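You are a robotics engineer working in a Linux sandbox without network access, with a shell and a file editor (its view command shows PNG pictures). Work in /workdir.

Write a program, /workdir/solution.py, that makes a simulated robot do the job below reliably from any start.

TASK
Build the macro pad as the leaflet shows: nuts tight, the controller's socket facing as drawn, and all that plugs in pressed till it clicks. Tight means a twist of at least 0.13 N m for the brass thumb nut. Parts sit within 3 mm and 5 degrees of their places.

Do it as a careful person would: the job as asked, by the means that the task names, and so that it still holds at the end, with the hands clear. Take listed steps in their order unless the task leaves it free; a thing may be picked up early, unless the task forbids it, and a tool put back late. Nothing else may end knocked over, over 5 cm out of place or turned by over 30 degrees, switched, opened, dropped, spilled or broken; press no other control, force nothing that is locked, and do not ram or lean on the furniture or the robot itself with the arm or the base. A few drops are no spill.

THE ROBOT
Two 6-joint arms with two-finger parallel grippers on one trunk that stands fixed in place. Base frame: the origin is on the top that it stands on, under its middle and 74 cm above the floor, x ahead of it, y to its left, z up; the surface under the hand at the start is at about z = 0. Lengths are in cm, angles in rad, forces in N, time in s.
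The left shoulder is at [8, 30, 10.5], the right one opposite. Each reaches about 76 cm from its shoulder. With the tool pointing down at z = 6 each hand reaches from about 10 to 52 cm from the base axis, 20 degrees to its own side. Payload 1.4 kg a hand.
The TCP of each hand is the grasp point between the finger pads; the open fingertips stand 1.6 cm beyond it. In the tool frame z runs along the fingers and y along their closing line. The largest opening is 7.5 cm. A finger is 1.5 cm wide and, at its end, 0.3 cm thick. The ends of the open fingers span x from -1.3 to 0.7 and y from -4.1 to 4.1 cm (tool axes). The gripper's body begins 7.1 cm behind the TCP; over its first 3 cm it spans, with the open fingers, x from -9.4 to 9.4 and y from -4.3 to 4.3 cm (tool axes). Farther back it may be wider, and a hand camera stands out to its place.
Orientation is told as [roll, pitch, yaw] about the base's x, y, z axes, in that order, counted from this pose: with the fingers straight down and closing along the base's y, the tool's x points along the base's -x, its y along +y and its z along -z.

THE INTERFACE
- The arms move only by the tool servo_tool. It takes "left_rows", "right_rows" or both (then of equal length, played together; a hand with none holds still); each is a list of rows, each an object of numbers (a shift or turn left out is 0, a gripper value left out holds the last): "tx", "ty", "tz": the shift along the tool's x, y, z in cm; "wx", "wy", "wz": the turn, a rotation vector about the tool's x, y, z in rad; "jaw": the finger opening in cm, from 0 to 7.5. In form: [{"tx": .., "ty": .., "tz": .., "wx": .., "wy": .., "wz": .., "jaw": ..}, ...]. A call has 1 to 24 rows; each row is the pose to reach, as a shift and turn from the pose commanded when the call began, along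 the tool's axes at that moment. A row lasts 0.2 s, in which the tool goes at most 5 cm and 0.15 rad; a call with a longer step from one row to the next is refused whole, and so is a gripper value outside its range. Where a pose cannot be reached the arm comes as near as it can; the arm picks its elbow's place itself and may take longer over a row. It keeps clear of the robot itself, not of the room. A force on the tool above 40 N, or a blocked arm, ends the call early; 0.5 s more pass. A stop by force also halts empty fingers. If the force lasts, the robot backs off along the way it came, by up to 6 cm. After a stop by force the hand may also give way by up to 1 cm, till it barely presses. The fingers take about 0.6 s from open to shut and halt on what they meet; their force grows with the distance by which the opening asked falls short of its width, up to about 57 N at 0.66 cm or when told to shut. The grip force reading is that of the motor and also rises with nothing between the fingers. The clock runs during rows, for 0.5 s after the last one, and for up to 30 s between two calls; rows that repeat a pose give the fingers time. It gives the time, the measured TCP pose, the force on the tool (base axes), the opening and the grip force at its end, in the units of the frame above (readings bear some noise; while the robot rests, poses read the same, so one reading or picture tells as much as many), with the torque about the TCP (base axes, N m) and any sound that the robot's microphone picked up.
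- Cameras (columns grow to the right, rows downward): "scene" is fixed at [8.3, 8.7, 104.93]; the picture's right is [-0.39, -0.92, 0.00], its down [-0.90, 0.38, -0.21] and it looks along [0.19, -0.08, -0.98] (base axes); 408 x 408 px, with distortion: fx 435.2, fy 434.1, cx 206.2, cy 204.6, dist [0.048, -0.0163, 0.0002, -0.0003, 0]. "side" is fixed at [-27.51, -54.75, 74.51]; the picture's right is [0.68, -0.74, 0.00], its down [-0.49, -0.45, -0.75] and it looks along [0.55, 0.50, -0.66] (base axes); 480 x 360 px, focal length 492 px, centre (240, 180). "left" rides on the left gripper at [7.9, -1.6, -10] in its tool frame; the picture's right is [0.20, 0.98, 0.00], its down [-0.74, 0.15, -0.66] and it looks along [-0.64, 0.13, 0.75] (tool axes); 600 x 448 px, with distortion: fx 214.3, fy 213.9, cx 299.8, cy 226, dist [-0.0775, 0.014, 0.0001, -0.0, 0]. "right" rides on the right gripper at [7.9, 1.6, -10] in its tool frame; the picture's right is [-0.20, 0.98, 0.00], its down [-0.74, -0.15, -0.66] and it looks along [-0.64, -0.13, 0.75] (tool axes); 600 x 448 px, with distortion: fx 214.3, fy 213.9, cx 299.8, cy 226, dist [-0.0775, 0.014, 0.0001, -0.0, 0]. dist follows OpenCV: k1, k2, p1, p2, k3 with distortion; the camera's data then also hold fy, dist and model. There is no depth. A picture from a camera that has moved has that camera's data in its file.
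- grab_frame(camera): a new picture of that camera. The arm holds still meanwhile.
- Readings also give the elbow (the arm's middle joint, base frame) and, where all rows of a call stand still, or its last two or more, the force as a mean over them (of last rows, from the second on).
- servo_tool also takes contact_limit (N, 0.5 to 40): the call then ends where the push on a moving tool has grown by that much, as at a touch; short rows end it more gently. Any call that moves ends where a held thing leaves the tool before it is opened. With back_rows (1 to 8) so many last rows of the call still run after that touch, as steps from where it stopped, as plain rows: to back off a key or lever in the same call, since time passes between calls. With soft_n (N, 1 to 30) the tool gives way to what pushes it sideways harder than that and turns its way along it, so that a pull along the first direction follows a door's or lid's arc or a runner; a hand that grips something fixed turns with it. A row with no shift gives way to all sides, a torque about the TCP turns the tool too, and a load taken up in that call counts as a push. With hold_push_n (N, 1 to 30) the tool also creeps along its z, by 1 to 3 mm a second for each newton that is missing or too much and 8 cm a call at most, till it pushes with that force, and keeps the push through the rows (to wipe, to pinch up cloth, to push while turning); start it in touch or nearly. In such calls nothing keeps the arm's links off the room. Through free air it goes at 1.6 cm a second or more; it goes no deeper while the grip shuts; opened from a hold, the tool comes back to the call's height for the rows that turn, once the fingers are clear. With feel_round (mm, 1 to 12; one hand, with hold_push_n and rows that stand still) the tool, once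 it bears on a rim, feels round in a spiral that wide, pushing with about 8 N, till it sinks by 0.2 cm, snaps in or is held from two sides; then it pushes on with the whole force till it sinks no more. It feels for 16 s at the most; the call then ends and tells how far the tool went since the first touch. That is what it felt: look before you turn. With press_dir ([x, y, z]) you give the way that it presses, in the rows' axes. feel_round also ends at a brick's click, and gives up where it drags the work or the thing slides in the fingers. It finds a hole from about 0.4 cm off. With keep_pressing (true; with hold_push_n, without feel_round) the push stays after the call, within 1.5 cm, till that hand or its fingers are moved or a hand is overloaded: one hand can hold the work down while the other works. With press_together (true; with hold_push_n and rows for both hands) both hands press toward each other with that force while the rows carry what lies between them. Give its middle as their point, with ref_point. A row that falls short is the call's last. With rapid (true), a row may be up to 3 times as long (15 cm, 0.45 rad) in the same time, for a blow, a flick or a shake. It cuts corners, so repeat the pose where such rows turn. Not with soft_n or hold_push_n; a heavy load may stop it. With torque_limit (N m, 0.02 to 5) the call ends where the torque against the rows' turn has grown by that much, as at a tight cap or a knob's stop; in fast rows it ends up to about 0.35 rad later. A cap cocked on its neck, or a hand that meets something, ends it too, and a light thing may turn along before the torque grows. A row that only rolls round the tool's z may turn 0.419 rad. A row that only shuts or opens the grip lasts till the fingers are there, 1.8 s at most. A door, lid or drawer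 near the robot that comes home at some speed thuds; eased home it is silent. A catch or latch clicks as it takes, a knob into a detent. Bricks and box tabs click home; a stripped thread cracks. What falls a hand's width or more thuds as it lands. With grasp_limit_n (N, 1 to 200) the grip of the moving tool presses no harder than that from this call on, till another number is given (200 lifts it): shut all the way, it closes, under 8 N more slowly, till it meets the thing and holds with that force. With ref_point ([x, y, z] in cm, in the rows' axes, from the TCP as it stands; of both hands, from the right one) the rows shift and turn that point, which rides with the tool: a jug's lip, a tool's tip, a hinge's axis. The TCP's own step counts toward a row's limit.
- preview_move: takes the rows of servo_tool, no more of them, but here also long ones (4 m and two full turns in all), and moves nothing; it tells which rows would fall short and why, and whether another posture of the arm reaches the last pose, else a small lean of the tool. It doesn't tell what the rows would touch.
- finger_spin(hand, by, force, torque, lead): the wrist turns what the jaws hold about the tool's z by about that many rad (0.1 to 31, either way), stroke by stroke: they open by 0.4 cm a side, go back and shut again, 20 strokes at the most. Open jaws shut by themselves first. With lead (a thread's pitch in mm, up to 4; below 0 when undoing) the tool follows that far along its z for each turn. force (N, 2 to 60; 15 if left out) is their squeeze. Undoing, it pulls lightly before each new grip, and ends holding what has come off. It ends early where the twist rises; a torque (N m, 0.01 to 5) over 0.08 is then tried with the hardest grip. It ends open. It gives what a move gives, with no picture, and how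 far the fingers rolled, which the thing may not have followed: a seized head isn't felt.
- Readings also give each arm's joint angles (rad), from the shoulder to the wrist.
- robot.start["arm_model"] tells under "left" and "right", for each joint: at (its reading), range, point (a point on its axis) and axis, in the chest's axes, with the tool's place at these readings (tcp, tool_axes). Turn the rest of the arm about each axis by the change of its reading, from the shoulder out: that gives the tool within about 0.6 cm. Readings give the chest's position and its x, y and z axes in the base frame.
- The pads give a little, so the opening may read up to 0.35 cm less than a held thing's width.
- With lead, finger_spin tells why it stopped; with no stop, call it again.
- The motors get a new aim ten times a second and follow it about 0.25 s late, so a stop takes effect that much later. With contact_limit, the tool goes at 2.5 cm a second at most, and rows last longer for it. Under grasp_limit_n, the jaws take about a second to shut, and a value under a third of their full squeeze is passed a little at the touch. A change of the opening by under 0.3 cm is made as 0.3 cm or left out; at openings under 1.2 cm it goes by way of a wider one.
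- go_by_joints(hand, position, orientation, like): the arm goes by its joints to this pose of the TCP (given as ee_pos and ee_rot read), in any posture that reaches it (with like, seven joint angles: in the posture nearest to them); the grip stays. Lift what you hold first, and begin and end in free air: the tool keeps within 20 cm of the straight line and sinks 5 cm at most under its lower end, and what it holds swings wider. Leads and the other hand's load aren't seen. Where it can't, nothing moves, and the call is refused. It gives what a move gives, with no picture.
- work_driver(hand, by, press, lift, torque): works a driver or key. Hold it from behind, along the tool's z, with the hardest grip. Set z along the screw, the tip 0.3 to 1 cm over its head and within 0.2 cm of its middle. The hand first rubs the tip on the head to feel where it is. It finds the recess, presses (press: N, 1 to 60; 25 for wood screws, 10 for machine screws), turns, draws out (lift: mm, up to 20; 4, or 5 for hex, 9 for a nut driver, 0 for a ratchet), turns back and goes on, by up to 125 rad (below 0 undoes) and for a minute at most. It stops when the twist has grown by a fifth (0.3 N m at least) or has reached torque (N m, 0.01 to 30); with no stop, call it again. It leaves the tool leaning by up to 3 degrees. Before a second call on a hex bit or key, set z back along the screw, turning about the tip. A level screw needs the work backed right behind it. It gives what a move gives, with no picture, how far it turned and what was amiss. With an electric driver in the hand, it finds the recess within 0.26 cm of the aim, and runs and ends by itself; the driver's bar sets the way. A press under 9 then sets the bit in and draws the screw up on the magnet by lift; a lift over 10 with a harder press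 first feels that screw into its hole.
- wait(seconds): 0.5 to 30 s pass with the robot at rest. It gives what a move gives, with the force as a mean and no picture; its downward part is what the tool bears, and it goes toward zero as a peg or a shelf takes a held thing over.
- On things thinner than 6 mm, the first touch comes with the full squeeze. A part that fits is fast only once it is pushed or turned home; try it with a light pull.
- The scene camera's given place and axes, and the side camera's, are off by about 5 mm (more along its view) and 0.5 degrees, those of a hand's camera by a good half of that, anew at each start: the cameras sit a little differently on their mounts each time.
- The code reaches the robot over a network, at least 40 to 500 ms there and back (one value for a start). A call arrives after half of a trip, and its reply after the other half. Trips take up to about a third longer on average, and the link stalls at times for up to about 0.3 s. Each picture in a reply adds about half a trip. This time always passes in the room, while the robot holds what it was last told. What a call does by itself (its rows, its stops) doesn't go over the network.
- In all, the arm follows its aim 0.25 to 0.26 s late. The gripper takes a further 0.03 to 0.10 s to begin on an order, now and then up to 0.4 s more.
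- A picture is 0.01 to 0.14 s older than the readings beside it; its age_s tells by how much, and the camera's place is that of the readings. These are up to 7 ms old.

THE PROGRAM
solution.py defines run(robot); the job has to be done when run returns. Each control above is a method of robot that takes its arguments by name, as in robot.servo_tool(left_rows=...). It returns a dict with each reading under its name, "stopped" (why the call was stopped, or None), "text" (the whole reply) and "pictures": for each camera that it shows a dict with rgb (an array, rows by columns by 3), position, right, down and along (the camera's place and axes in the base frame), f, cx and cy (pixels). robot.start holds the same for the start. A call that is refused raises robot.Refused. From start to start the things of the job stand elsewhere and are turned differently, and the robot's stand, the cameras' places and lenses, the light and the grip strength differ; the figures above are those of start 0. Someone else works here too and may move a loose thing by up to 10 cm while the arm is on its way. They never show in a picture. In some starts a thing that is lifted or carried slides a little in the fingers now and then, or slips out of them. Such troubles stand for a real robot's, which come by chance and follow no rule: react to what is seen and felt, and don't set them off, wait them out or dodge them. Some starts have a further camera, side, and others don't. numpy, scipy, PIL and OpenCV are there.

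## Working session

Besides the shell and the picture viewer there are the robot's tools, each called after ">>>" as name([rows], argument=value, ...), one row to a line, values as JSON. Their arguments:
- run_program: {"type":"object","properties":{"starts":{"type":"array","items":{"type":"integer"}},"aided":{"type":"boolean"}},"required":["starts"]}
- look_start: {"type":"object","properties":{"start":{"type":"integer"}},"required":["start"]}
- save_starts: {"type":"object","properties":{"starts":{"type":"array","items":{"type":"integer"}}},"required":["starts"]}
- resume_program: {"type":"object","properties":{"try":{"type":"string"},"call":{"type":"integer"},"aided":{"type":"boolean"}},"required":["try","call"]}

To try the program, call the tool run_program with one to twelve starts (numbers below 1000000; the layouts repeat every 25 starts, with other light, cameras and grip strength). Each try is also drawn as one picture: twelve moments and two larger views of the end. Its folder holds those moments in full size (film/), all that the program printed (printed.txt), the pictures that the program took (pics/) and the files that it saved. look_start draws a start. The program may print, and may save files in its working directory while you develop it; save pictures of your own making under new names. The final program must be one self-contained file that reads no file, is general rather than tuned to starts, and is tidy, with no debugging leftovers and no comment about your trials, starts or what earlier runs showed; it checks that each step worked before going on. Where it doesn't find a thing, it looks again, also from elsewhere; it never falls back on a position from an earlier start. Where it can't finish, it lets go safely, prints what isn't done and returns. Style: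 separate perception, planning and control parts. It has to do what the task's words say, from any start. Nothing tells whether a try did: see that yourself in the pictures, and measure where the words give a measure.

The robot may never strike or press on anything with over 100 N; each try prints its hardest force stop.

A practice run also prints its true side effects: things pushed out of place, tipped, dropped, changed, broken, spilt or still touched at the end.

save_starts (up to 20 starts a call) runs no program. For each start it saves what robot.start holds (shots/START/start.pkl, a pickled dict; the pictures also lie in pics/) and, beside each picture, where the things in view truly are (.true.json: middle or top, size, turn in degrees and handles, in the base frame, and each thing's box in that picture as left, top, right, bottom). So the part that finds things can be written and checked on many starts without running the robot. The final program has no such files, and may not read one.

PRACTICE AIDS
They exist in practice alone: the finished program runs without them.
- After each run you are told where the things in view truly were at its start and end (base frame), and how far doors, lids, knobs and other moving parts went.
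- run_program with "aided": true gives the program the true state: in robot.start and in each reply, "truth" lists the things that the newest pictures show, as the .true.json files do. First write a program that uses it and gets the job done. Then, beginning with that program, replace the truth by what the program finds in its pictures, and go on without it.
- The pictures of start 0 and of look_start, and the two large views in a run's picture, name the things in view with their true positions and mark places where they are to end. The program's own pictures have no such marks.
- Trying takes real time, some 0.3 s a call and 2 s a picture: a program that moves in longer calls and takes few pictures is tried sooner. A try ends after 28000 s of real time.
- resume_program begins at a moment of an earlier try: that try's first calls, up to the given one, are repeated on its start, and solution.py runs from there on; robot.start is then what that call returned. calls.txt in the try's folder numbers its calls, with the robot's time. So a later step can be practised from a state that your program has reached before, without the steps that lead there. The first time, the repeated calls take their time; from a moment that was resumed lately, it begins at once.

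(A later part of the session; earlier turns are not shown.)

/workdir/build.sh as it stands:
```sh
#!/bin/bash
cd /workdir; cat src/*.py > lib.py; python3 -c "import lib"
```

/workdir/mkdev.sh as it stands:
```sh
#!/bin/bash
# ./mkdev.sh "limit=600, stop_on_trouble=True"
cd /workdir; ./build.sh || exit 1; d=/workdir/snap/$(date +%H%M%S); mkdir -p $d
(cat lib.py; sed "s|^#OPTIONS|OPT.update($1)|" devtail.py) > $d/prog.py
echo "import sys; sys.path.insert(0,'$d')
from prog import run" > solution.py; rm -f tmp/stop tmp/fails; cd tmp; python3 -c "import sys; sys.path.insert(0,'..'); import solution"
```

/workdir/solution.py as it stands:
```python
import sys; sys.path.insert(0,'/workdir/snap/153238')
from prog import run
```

```bash
cd /workdir && ./build.sh && wc -l lib.py src/* && ./mkdev.sh "limit=6600, go_on=True, most_fails=7" && tail -5 solution.py && ls runs | tail -5
```

```text
  2810 lib.py
    12 src/00_head.py
   106 src/10_geometry.py
   173 src/20_kinematics.py
   203 src/25_kit.py
   256 src/30_view.py
   198 src/32_plates.py
   158 src/33_parts.py
   131 src/34_atlas.py
   254 src/40_scene.py
   200 src/50_room.py
   402 src/55_grasps.py
   144 src/60_arm.py
   257 src/65_handler.py
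   316 src/70_job.py
  5620 total
import sys; sys.path.insert(0,'/workdir/snap/154315')
from prog import run
042_start9
043_start4
043_start9
044_start23
045_start23
```

```bash
cd /workdir && cat src/55_grasps.py src/60_arm.py
```

```text
# ================================================================ planning: grasps

HARDEST = 200.0
PLATE_GRIP = 15.0
PLATE_BITE = 0.5          # how far the fingertips reach past the middle of a plate's edge, if the table lets them
NUT_OPENING = 3.2
ALONG, ACROSS = (0.0, math.pi), (math.pi / 2, -math.pi / 2)      # the hand's yaws at which its fingers close along v, along u
PITCHES = (0.0, -0.2, 0.2, -0.4, 0.4, -0.55, 0.55, -0.7, 0.7)

# For fitting a part: how high over its foot the fingertips end, and the hand's yaws that leave the fingers room on the pad.
FITTING = {NUT: (0.4, ()), KNOB: (0.5, ALONG), CONTROLLER: (0.8, ACROSS), DISPLAY: (0.42, ALONG),
           **{part: (0.84, ALONG) for part in SWITCHES.values()}, **{part: (0.35, ALONG) for part in CAPS.values()}}


class Grasp:
    """A way to hold a thing."""

    def __init__(self, tips, yaw, pitch, width, gap, cost, force=HARDEST, fitting=True, touching=False, first=None, play=0.0):
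        self.hand = tool_pose(tips, yaw, pitch) @ shifted(z=-FINGERTIP)      # in the thing's frame
        self.yaw, self.cost, self.force = yaw, cost + 3 * abs(pitch), force
        self.width, self.opening = width, width + gap
        self.play = play              # how much narrower the thing gets if it turns between the fingers
        self.fitting = fitting        # whether the thing can be built in as it is held
        self.touching = touching      # whether the fingertips are set on something before they shut
        self.first = first or self    # a wider grasp that first squares the thing up between the fingers
        self.way = self.hand[:3, 2] / self.hand[2, 2]      # along which the hand comes and goes, for each cm of height
        self.righting = None          # how a toppled thing is turned before it is put down

    def put(self, place):
        """The pose in which the thing is put down at a place."""
        return place if self.righting is None else place @ self.righting

    def over(self, frame, height=0.0):
        """The hand's pose at a thing with this pose, or on its way there."""
        return frame @ shifted(*height * self.way) @ self.hand

    def descent(self, frame):
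        return [self.first.over(frame, height) for height in (2.6, 1.4, 0)]

    def sweep(self):
        """Points in the hand's frame that the fingers' ends take up as they come down open and shut."""
        across = (self.width / 2 + 0.35, self.opening / 2 + 0.1, self.opening / 2 + 0.45)
        along = ((-0.6, 1.4), (0, 1.4), (0.65, 1.4), (-1.2, 0.7), (0.7, 0.7), (-2.4, -0.7), (-0.8, -0.7), (0.7, -0.7), (-3.3, -1.8))
        return np.array([(x, side * y, z) for x, z in along for y in across for side in (-1, 1)])


def fingertips(opening):
    return np.vstack([finger_corners(opening, side)[:4] for side in (-1, 1)])


def plate_grasps(plate, frame, floor):
    """Ways to take a plate: by its long edges, and the circuit board also by its encoder.

    The floor tells how high what lies under the plate is at some points.
    """
    grasps, heavy, lean = [], plate is BASE, math.asin(frame[2, 1])
    for yaw, pitch, u, roll in itertools.product(ALONG, PITCHES, (0, -1, 1) if heavy else (0, -1.6, 1.6, -3.2, 3.2, -4.8, 4.8),
                                                 (0, -lean) if abs(lean) > 0.1 and not heavy else (0,)):
        tips = (PLATE_BITE + HALF_WIDTH * abs(math.sin(roll))) * tool_pose([0, 0, 0], yaw, pitch)[:3, 2]
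        grasps.append(Grasp(tips, yaw, pitch, 2 * HALF_WIDTH * math.cos(roll) - 0.05, 1.25, (1.0 if heavy else 0.3) * abs(u) + 8 * abs(roll),
                            HARDEST if heavy else PLATE_GRIP))
        grasps[-1].hand, grasps[-1].way = pose(rotation([roll, 0, 0]), [u, 0, -plate.thickness / 2]) @ grasps[-1].hand, UP
    tips = np.array([[carry(frame @ grasp.hand, fingertips(opening)) for opening in (grasp.opening, grasp.width)] for grasp in grasps])
    for grasp, (opened, shut) in zip(grasps, (tips[..., 2] - floor(tips)).min(-1)):
        rise = max(-opened, -shut, 0)
        grasp.hand = shifted(z=rise / frame[2, 2]) @ grasp.hand
        grasp.touching = opened + rise < 0.15
        grasp.cost += (2 if grasp.touching else 9) * rise + 4 * (rise > PLATE_BITE + 0.05)
    if plate is BOARD:
        grasps += [Grasp([KNOB_U, 0, 0.17 + 0.4 * abs(pitch)], yaw, pitch, 1.15, 1.2, 0.8)
                   for yaw in ALONG + ACROSS for pitch in (0, -0.2, 0.2, -0.4)]
    return grasps


def toppled_grasps(form):
    """Ways to take a toppled part.  To right it, the hand leans one way as it takes it and the other way as it puts it down."""
    body = next(carry(form.lie, solid) for solid, paint in form.solids if paint == OWN)
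    middle, (length, width) = (body.min(0) + body.max(0)) / 2, 2 * form.half_sizes - 0.12
    sides = [(yaw, [middle[0], 0], width, 0.0) for yaw in ALONG] + [(yaw, [0, 0], length, 0.6) for yaw in ACROSS if form.whole is not DISPLAY]
    grasps = [Grasp([*spot, 0.3 + 0.55 * abs(pitch)], yaw, pitch, span, 1.1, 2 * play, fitting=False, play=play)
              for yaw, spot, span, play in sides for pitch in PITCHES]
    for yaw, extra in itertools.product(ALONG, (0, 0.12, -0.12, 0.25, -0.25)):
        lean = form.roll / 2 + extra
        tips = middle - 0.2 * np.array([math.sin(lean), 0, math.cos(lean)])
        tips[2] = max(tips[2], 0.15 + 0.6 * math.sin(lean))
        grasps.append(Grasp(tips, yaw, lean * math.cos(yaw), width, 1.1, 6 * abs(extra) - 3 * lean, fitting=False))
        grasps[-1].righting = form.righting
    return grasps


@functools.cache
def part_grasps(part):
    """Ways to take a small part: upright ones with which it can be fitted, and any with which it can be moved."""
    if part not in PARTS:
        return toppled_grasps(part)
    grasps, tips = [], [0, 0, FITTING[part][0]]
    for yaw in ALONG + ACROSS if part.turns else np.arange(-11, 13) * math.pi / 12:
        width = 2 * part.half_sizes[0 if yaw in ACROSS else 1] - 0.12
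        tippy = part is DISPLAY and yaw in ACROSS      # it stands on a narrow plug, and a push from the side topples it
        if part is CONTROLLER and yaw in ACROSS:       # by the header on its board
            grasps.append(Grasp(tips, yaw, 0, 0.89, 0.5, 0, touching=True, first=Grasp([0, 0, 0.35], yaw, 0, width, 1.0, 0, PLATE_GRIP)))
        elif part is not CONTROLLER and not tippy:
            flange = 0.09 * (part in SWITCHES.values())      # a switch is held above it
            grasps.append(Grasp(tips, yaw, 0, width - flange, 1.0 + flange, 0))
        sides = [(yaw, width - 0.07, 4.0, 0) if tippy else (yaw, width, 0.3 * width, 0)]
        if part.turns == 4:                            # or askew, even by two corners
            sides += [(yaw + skew, share * width, 1.0 + abs(skew), (share - 1) * width)
                      for skew, share in ((0.35, 1.25), (-0.35, 1.25), (math.pi / 4, 1.38))]
        grasps += [Grasp([0, 0, 0.3 + 0.55 * abs(pitch)], turn, pitch, span, 1.1, cost, fitting=False, play=play)
                   for turn, span, cost, play in sides for pitch in PITCHES]
    return grasps


# ================================================================ planning: moves

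CRAMPED = 11.0      # from an arm's foot, within which a hand may have to lean out to take something

Move = collections.namedtuple("Move", "cost body grasp thing frame target")


def any_landing(body, grasp):
    return [(0.0, None)]


def upright_landing(body, grasp):
    return [(0.0, None)] * (grasp.righting is not None)


def anywhere(place):
    return True


class Planner:
    """Chooses the arm, the grasp and the place for each move.

    Where a thing may go is given as its landings: a function of an arm's body and a grasp that lists (cost, pose).
    """

    def __init__(self, room, bodies, permits):
        self.room, self.scene, self.bodies = room, room.scene, bodies
        self.permits = permits      # asks the robot whether it lets a hand get to a move's grasp
        self.tried = []             # poses in which a hand has gone for something
        self.barred = []            # arms' bodies, each with a pose that its hand has no way to
        self.shunned = []           # poses in which a hand could not put something down

    def foot_distance(self, frame):
        return min(norm(frame[:2, 3] - body.chain.foot) for body in self.bodies)

    def others(self):
        """For each arm's body, the balls of the other arm as it waits."""
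        postures = {body: body.posture(self.room.parking(body), 0) for body in self.bodies}
        return {body: np.vstack([other.arm_balls(postures[other]), other.hand_balls(postures[other])])
                for body, other in zip(self.bodies, self.bodies[::-1])}

    def strain(self, body, hand, opening, load=NO_LOAD, way=UP):
        """The cost of working with the hand in this pose and of coming there; infinite where that can't be done."""
        gap, higher = self.room.clearance(body, hand, opening, load, self.others[body]), shifted(*3.5 * way) @ hand
        if gap > 0:
            gap = min(gap, self.room.clearance(body, higher, opening, load, self.others[body]))
        if gap <= 0:
            return math.inf
        slack = min(body.slack(body.posture(place, 0)).min() for place in (hand, higher))
        return 1.5 * max(1.5 - gap, 0) + 4 * max(0.2 - slack, 0) if slack > 0.04 else math.inf

    def obstruction(self, thing, frame, grasps):
        """For each grasp on a thing at this pose, the cost of what is or may be in the fingers' way."""
        points = np.array([carry(frame @ grasp.hand, grasp.sweep()) for grasp in grasps])
        struck = (points[..., 2] < self.scene.heights(points, 0.15, (thing,))) & (points[..., 2] > 0)
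        unsure = (points[..., 2] < 1.8) & ~self.scene.vacant(points)
        strange = unsure & (points[..., 2] < STICK_TOP + 0.1) & self.scene.occupied(points, thing, frame)
        return 0.05 * unsure.sum(1) + 0.35 * strange.sum(1) + 3.0 * struck.any(1) + 0.5 * struck.sum(1)

    def repetition(self, hand):
        """The cost of going for something as a hand has before: with the fingers at the same spots, or in the same pose."""
        near = [old for old in self.tried if distance(hand, old) < 0.8 and abs(hand[:3, 1] @ old[:3, 1]) > 0.9]
        return sum(0.8 + 0.8 * (norm(turn_vector(inverse(hand) @ old)) < 0.15) for old in near)

    def moves(self, thing, frame, landings):
        """All the ways to take a thing at this pose to one of its landings."""
        def floor(points):
            tops = self.scene.heights(points, 0.1, (thing,) + PARTS)
            return tops * (tops < points[..., 2] + PLATE_BITE + 0.3)

        for grasp in plate_grasps(thing, frame, floor) if thing in LAYERS else part_grasps(thing):
            for body in self.bodies:
                if body.posture(frame @ grasp.hand) is not None:
                    cost, target = min(landings(body, grasp), key=lambda landing: landing[0], default=(math.inf, None))
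                    if cost < math.inf:
                        cost += grasp.cost + self.strain(body, frame @ grasp.first.hand, grasp.first.opening, way=frame[:3, :3] @ grasp.way)
                    if cost < math.inf:
                        yield Move(cost, body, grasp, thing, frame, target)

    def allowed(self, move):
        """Whether a move's grasp is not barred; close to the robot, the robot is asked."""
        hand = move.grasp.over(move.frame)
        if any(body is move.body and norm(twist_of(inverse(old) @ hand) * [1, 1, 1, 8, 8, 8]) < 0.7 for body, old in self.barred):
            return False
        if min(self.foot_distance(hand), norm(hand[:2, 3])) < 17 and not self.permits(move):
            self.barred.append((move.body, hand))
            return False
        return True

    def ranked(self, thing, frame, landings, each=1):
        """The safest of those moves that are allowed, so many for each arm at most, the very safest first."""
        moves, best = list(self.moves(thing, frame, landings)), []
        if moves:
            costs = self.obstruction(thing, frame, [move.grasp.first for move in moves])
            costs += [self.repetition(frame @ move.grasp.hand) for move in moves]
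            moves = sorted((move._replace(cost=move.cost + cost) for move, cost in zip(moves, costs)), key=lambda move: move.cost)
        for move in moves:
            if best and (each == 1 or move.cost > best[0].cost + 2.5):
                break
            if sum(other.body is move.body for other in best) < each and self.allowed(move):
                best.append(move)
        return best

    def viewpoints(self, body, lens, opening, thing, held, hand):
        """Poses near one over the pad from which the camera sees the pad past the plate in the hand, the best first."""
        plate, pad, load = self.scene.top, self.scene.pad, carry_balls(held, thing.balls)
        points = carry(self.scene.marks[plate].frame, plate.points)
        sides = ((plate.normals[:, 1] > 0.9, 25), (plate.normals[:, 1] < -0.9, 25), (np.abs(plate.normals[:, 0]) > 0.9, 8))
        free = cv2.erode(beside_gripper(lens, body, opening, carry(held, thing.corners)), np.ones((17, 17)), borderValue=0)
        back, options = pad[:3, 0] * np.sign(pad[:3, 0] @ hand[:3, 0]), []
        for along, across in itertools.product((2.5, 5.0, 0.0), (6.5, -6.5, 8.0, -8.0, 5.0, -5.0)):
            spot = raised(body, shifted(*along * back + across * pad[:3, 1]) @ hand, 7.5)
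            gap, camera = self.room.clearance(body, spot, opening, load, self.others[body]), spot @ body.camera_in_hand()
            if gap > 0 and carry(spot, load[:, :3])[:, 2].min() > PAD_TOP + 0.8:
                shown = sample(free, lens.project(carry(inverse(camera), points)), cv2.INTER_NEAREST, cv2.BORDER_CONSTANT)
                worth = shown * np.minimum(level_sharpness(lens, camera, points) / 10, 1) ** 2
                options.append((sum(min(worth[side].sum() / enough, 1) for side, enough in sides)
                                + 0.3 * min(gap, 1.5) - 0.03 * distance(spot, hand), spot))
        return [spot for _, spot in sorted(options, key=lambda option: -option[0])]

    def stack_landings(self, plate, pad):
        """A plate's poses on the stack, in the pad's frame."""
        def landings(body, grasp):
            for turn in (np.eye(4), HALF_TURN)[:plate.turns]:
                target = shifted(z=LAYER_TOP[plate]) @ turn
                hand = pad @ target @ grasp.hand
                cost = self.strain(body, shifted(z=0.7) @ hand, grasp.opening)
                if cost < math.inf:
                    points = carry(shifted(z=0.4) @ hand, grasp.sweep())
                    yield cost + 3.0 * (points[:, 2] < self.scene.heights(points, 0.15, (plate, self.scene.top, BASE))).any(), target
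        return landings

    def stroke(self, body, seat, pad):
        """The least and the greatest yaw between which a hand can turn a nut."""
        place = carry(pad, seat.place + [0, 0, 0.5 + FINGERTIP])
< truncated lines 250-278 >
...n self.bodies]
        return any(over(BASE, pad, frame[:3, 3] + np.r_[9 * unit(away), 0], 7.5)[0] for frame, away in offsets if norm(away) < CRAMPED - 1.2)

    def hardship(self, pad, enough=math.inf):
        """The cost of the worst of the work on a pad that stands here, or of the first that costs enough."""
        worst = 2.0 * (self.crowds(pad) or min(body.foot_gap(carry(pad, BASE.points)).min() for body in self.bodies) < 5.5)
        for seat in NUT_SEATS + [PLUG_SEATS[i] for i in (0, 2, 5, -1)]:
            if worst < enough:
                costs = [cost for body in self.bodies for cost, _ in self.approaches(body, seat, pad)]
                worst = max(worst, min(costs, default=math.inf))
        return worst

    def pad_on(self, base):
        """The pad's frame on a base at this pose, turned the way that is less work."""
        def work(pad):
            jobs = [(plate, self.stack_landings(plate, pad)) for plate in (BOARD, SWITCH_PLATE)]
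            jobs.append((CONTROLLER, self.seat_landings(PLUG_SEATS[0], pad)))
            known = [(thing, self.scene.whereabouts(thing), landings) for thing, landings in jobs]
            return self.hardship(pad) + sum(min([move.cost for move in self.moves(*job)] + [4.0 if job[0] in LAYERS else 1.5])
                                            for job in known if job[1] is not None)
        return min((levelled(base, 0), levelled(base, 0) @ HALF_TURN), key=work)

    def free_places(self, thing, frame, margin):
        """Poses on the table with bare table all round, the handiest first."""
        grid = Grid(1.0, (0, 48), (self.scene.table_end, self.scene.kit_end))
        points = grid.points(0.7)
        free = self.scene.vacant(points) | over(thing, frame, points, 1.0)[0] & (frame[2, 3] < thing.rest + 0.3)
        free = (free & (self.scene.heights(points, 0.5, (thing,) if thing in LAYERS else ()) == 0)).astype(np.uint8)
        reach = np.min([np.abs(np.linalg.norm(points[..., :2] - body.chain.foot, axis=-1) - 28) for body in self.bodies], 0)
        costs = 0.05 * np.maximum(reach - 5, 0) + 0.04 * np.linalg.norm(points[..., :2] - frame[:2, 3], axis=-1)
        costs += 0.15 * np.maximum(18 - np.hypot(grid.x, grid.y), 0) + 0.1 * np.maximum(self.scene.table_end + 12 - grid.y, 0)
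        window, places = Grid(1.0, (-13, 14), (-13, 14)).points(0), []
        for turn in np.arange(-11, 13) * math.pi / 12 if thing in LAYERS else np.arange(-5, 7) * math.pi / 6:
            yaw = yaw_of(frame) + turn
            footprint = over(thing, flat_pose(yaw=yaw), window, margin)[0].astype(np.uint8)
            cells = np.argwhere(cv2.erode(free, footprint, borderValue=0))
            places += [(costs[i, j] + 0.1 * abs(turn), i, j, yaw) for i, j in cells if thing in LAYERS or i % 2 == j % 2 == 0]
        return [flat_pose(grid.x[i, j], grid.y[i, j], thing.rest, yaw) for _, i, j, yaw in sorted(places)]

    def shelves(self, thing):
        """A plate's poses on top of the loose plates that are needed after it."""
        later = LAYERS[LAYERS.index(thing) + 1:] if thing in LAYERS[1:] else ()
        return [mark.frame @ shifted(z=thing.thickness) @ turn for plate, mark in self.scene.marks.items() for turn in (np.eye(4), HALF_TURN)
                if plate in later and not plate.fittings and tilt_of(mark.frame) < 0.03 and self.scene.lying_on(plate) is None]

    def onto_table(self, holds, useful):
        """The first of these moves of a thing that can end on a free place of the table that is useful; None if none can."""
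        thing, frame = holds[0].thing, holds[0].frame
        roomy, tight = (self.free_places(thing, frame, margin) for margin in ((1.6, 1.0) if thing in LAYERS else (2.6, 1.8)))
        useless = np.full((1, 4, 4), math.inf)
        for most, places in ((1.0, roomy), (1.0, tight), (1.0, self.shelves(thing)), (2.2, roomy + tight)):
            for place in places:
                if (np.abs(useless - place) < [0.2, 0.2, 0.2, 1.5]).all((1, 2)).any():
                    continue
                for move in holds:
                    hand, load = move.grasp.put(place) @ move.grasp.hand, carry_balls(inverse(move.grasp.hand), thing.balls)
                    if all(distance(hand, old) > 5 for old in self.shunned) and self.strain(move.body, hand, move.grasp.opening, load) < most:
                        if useful(place):
                            return move._replace(target=move.grasp.put(place))
                        useless = np.vstack([useless, [place]])
                        break
        return None

    def aside(self, thing, frame, useful, landings=any_landing):
        """A move that puts a thing on a free place of the table that is useful; None if there is none."""
        holds = self.ranked(thing, frame, landings, 2)
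        return self.onto_table(holds, useful) if holds else None

    def leads_to(self, thing, landings):
        """Tells of a place whether a thing can be taken from there straight to one of its landings."""
        return lambda place: any(move.cost < 1.5 for move in self.moves(thing, place, landings))

    def inward(self, thing, frame):
        """A move that brings a thing nearer to where both hands reach; None if there is none."""
        return self.aside(thing, frame, lambda place: abs(place[1, 3]) < abs(frame[1, 3]) - 4 and 18 < place[0, 3] < 36)

    def next_move(self, thing, frame, landings):
        """The next move on a thing's way to one of its landings, and whether it is the last."""
        moves = self.ranked(thing, frame, landings)
        if moves and moves[0].cost < 3.2:
            return moves[0], True
        relay = self.aside(thing, frame, self.leads_to(thing, landings))
        if moves and (relay is None or relay.cost + 1.5 > moves[0].cost):
            return moves[0], True
        return relay or self.inward(thing, frame), False

    def clearing(self, thing, frame):
        """A move that gets a plate out of the way, or a toppled part nearer to standing upright; None if there is none."""
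        if thing not in LAYERS:
            return self.aside(thing, frame, anywhere, upright_landing) or self.aside(thing, frame, self.leads_to(thing, upright_landing))
        handy = self.scene.top and self.aside(thing, frame, self.leads_to(thing, self.stack_landings(thing, self.scene.pad)))
        return handy or self.aside(thing, frame, anywhere)

    def outward(self, part, frame):
        """A move that takes a small part away from an arm's foot; None if there is none."""
        return self.aside(part, frame, lambda place: self.foot_distance(place) > CRAMPED + 6)

    def resiting(self, base):
        """A move that brings the base to where the hands can work better; None if it had best stay."""
        def hardship(place):
            return min(self.hardship(levelled(place, 0) @ turn) for turn in (np.eye(4), HALF_TURN))

        here = hardship(base) if tilt_of(base) < 0.035 and base[2, 3] < BASE.rest + 0.3 else math.inf
        if here < 1.5:
            return None
        move = self.aside(BASE, base, lambda place: self.hardship(levelled(place, 0), 0.8) < 0.8)
        return move if move or here < math.inf else self.aside(BASE, base, lambda place: hardship(place) < math.inf)


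class SeatSearch:
    """Where a seat may be, given the places at which the part has not sunk into it."""

    def __init__(self, middle):
        span = np.arange(-0.6, 0.61, 0.03)
        self.places = np.stack(np.meshgrid(span, span), -1) + middle
        square = span ** 2 + span[:, None] ** 2
        self.chance = sum(np.exp(-square / (2 * spread ** 2)) / spread ** 2 for spread in (0.08, 0.18))

    def missed(self, place):
        self.chance *= 1 - 0.85 * np.exp(-(np.linalg.norm(self.places - place, axis=-1) / 0.1) ** 4)

    def best(self):
        return self.places.reshape(-1, 2)[cv2.GaussianBlur(self.chance, (0, 0), 2.5).argmax()]


# ================================================================ control: one arm

ROW_KEYS = ("tx", "ty", "tz", "wx", "wy", "wz")


class Trouble(Exception):
    """A step did not work."""


class NoWay(Trouble):
    """A hand can't get to a pose."""


class Arm:
    """One arm, moved to true poses of its hand."""

    def __init__(self, robot, side):
        self.robot, self.side = robot, side
        self.body = Body(side, robot.start)
        self.other = None
        self.thing = self.grasp = self.held = None      # what it holds, how, and that thing's pose in the hand's frame
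        self.clicks = 0                                 # how many were heard during its moves, less the pops that undo one
        self.fell_short = False                         # whether its last move ended before its last row
        self.table_colour = None
        self._note(robot.start)

    def _note(self, reply):
        self.reading, self.opening = read_pose(reply, self.side), reply[self.side + "_width"]
        self.squeeze = reply[self.side + "_finger_force"]

    @property
    def hand(self):
        return self.body.hand(self.reading)

    @property
    def load(self):
        return carry_balls(self.held, self.thing.balls) if self.thing else NO_LOAD

    def grips(self):
        """Whether the fingers stand as far apart as they do on the thing of its grasp."""
        return -0.25 - self.grasp.play < self.opening - self.grasp.width < 0.25

    def balls(self):
        joints = self.body.joints(self.reading)
        return np.vstack([self.body.arm_balls(joints), self.body.hand_balls(joints),
                          carry_balls(self.hand, finger_balls(self.opening))])

    def view_of(self, picture):
        balls = np.vstack([self.body.arm_balls(self.body.joints(self.reading)), self.other.balls(), MAST])
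        view = View(picture, self.body, self.reading, self.opening, balls, self.table_colour)
        self.table_colour = view.table
        return view

    def look(self):
        return self.view_of(self.robot.grab_frame(camera=self.side)["pictures"][self.side])

    def play(self, rows, **options):
        """Plays rows; True if a limit on the torque ended them."""
        try:
            reply = self.robot.servo_tool(**{self.side + "_rows": rows}, **options)
        except self.robot.Refused as refusal:
            raise Trouble(f"a move was refused: {refusal}")
        self._note(reply)
        released = "left the tool" in (reply["stopped"] or "") and not self.thing
        self.fell_short = "out of reach" in reply["text"] or released
        heard = " ".join(line for line in reply["text"].splitlines() if "heard" in line)
        self.clicks += heard.count("snap") + heard.count("click") - heard.count("pop")
        if self.thing and not self.grips():
            raise Trouble(f"the {self.thing.name} has slipped")
        if "leant" in reply["text"]:
            raise Trouble("the arm has met something")
        limited = "torque_limit" in options and "torque" in (reply["stopped"] or "")
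        if reply["stopped"] and not limited and not released:
            raise Trouble(reply["stopped"])
        return limited

    def _row(self, reading, jaw):
        row = dict(zip(ROW_KEYS, twist_of(inverse(self.reading) @ reading).tolist()))
        return row if jaw is None else dict(row, jaw=float(jaw))

    def follow(self, hands, jaw=None, stride=4.2, **options):
        """Moves the hand through these poses; the fingers go to the jaw once it has reached the first."""
        steps, last = [], self.reading
        for index, goal in enumerate(map(self.body.reading_for, hands)):
            gap = twist_of(inverse(last) @ goal)
            count = math.ceil(max(norm(gap[:3]) / stride, norm(gap[3:]) / 0.146, 0.5))
            steps += [(blend(last, goal, (i + 1) / count), jaw if index else None) for i in range(count)]
            last = goal
        shortfalls = 0
        while steps:
            gap = twist_of(inverse(self.reading) @ steps[0][0])
            count = math.ceil(max(norm(gap[:3]) / 4.9, norm(gap[3:]) / 0.148))
            steps[:0] = [(blend(self.reading, steps[0][0], i / count), None) for i in range(1, count)]
            count = next((i for i, (step, _) in enumerate(steps[:24]) if norm(turn_vector(inverse(self.reading) @ step)) > 3.0), 24)
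            self.play([self._row(*step) for step in steps[:count]], **options)
            misses = [norm(twist_of(inverse(self.reading) @ step) * [1, 1, 1, 5, 5, 5]) for step, _ in steps[:count]]
            reached = np.argmin(misses) if self.fell_short else len(misses) - 1
            steps, shortfalls = steps[reached + 1:], shortfalls + self.fell_short
            if misses[reached] > 4.5 or shortfalls > 12:
                raise Trouble("the arm did not get there")

    def may_follow(self, hands, way=()):
        """Whether the robot's own check lets the hand follow these poses, once it has come along a way."""
        way = way[::-math.ceil(len(way) / 16) or 1][::-1]
        rows = [self._row(self.body.reading_for(hand), None) for hand in [*way, *hands]]
        try:
            text = self.robot.preview_move(**{self.side + "_rows": rows})["text"]
        except self.robot.Refused:
            return False
        short = re.search(r"fall short: [^(]*?(\d+) \(", text)
        return not (short and int(short[1]) > len(way) and "robot's body" in text)

    def miss(self, hand, lever=3.0):
        """How far the hand is from a pose, counting a turn by what it does at the lever's end."""
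        gap = twist_of(inverse(self.hand) @ hand)
        return math.hypot(norm(gap[:3]), lever * norm(gap[3:]))

    def settle(self, hand, within=0.12, lever=3.0, tries=3):
        """Corrects the hand's pose till it is near enough."""
        for _ in range(tries):
            if self.miss(hand, lever) > within:
                self.follow([hand], stride=1.5)

    def set_jaw(self, opening, **options):
        self.play([{"jaw": float(opening)}], **options)

    def press(self, force, twist=0.0):
        """Goes straight down till the hand pushes with this force, twisting to and fro meanwhile."""
        rows = [{"wz": twist * way} for way in (0, 1, 1, -1, -1, 0)] if twist else [{}] * 4
        self.play(rows, hold_push_n=force, press_dir=(-self.hand[2, :3]).tolist())

    def nudge(self, shifts):
        """Shifts the hand's aim, one row for each shift (base axes, all from the present aim)."""
        self.play([dict(zip(ROW_KEYS, (self.hand[:3, :3].T @ shift).tolist())) for shift in np.array(shifts, float)])

    def twirl(self, place, yaw, jaw, step, **options):
        """Sets the fingers, then turns the upright hand at a place to a yaw; True if a limit on the torque ended that."""
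        start = hand_yaw(self.hand)
        turn = wrapped(yaw - start)
        hands = [tool_pose(place, start + turn * share) for share in np.linspace(0, 1, math.ceil(abs(turn) / step) + 1)[1:]]
        pause = [] if jaw is None else [{"jaw": jaw}] * 3
        return self.play(pause + [self._row(self.body.reading_for(hand), None) for hand in hands], **options)
```

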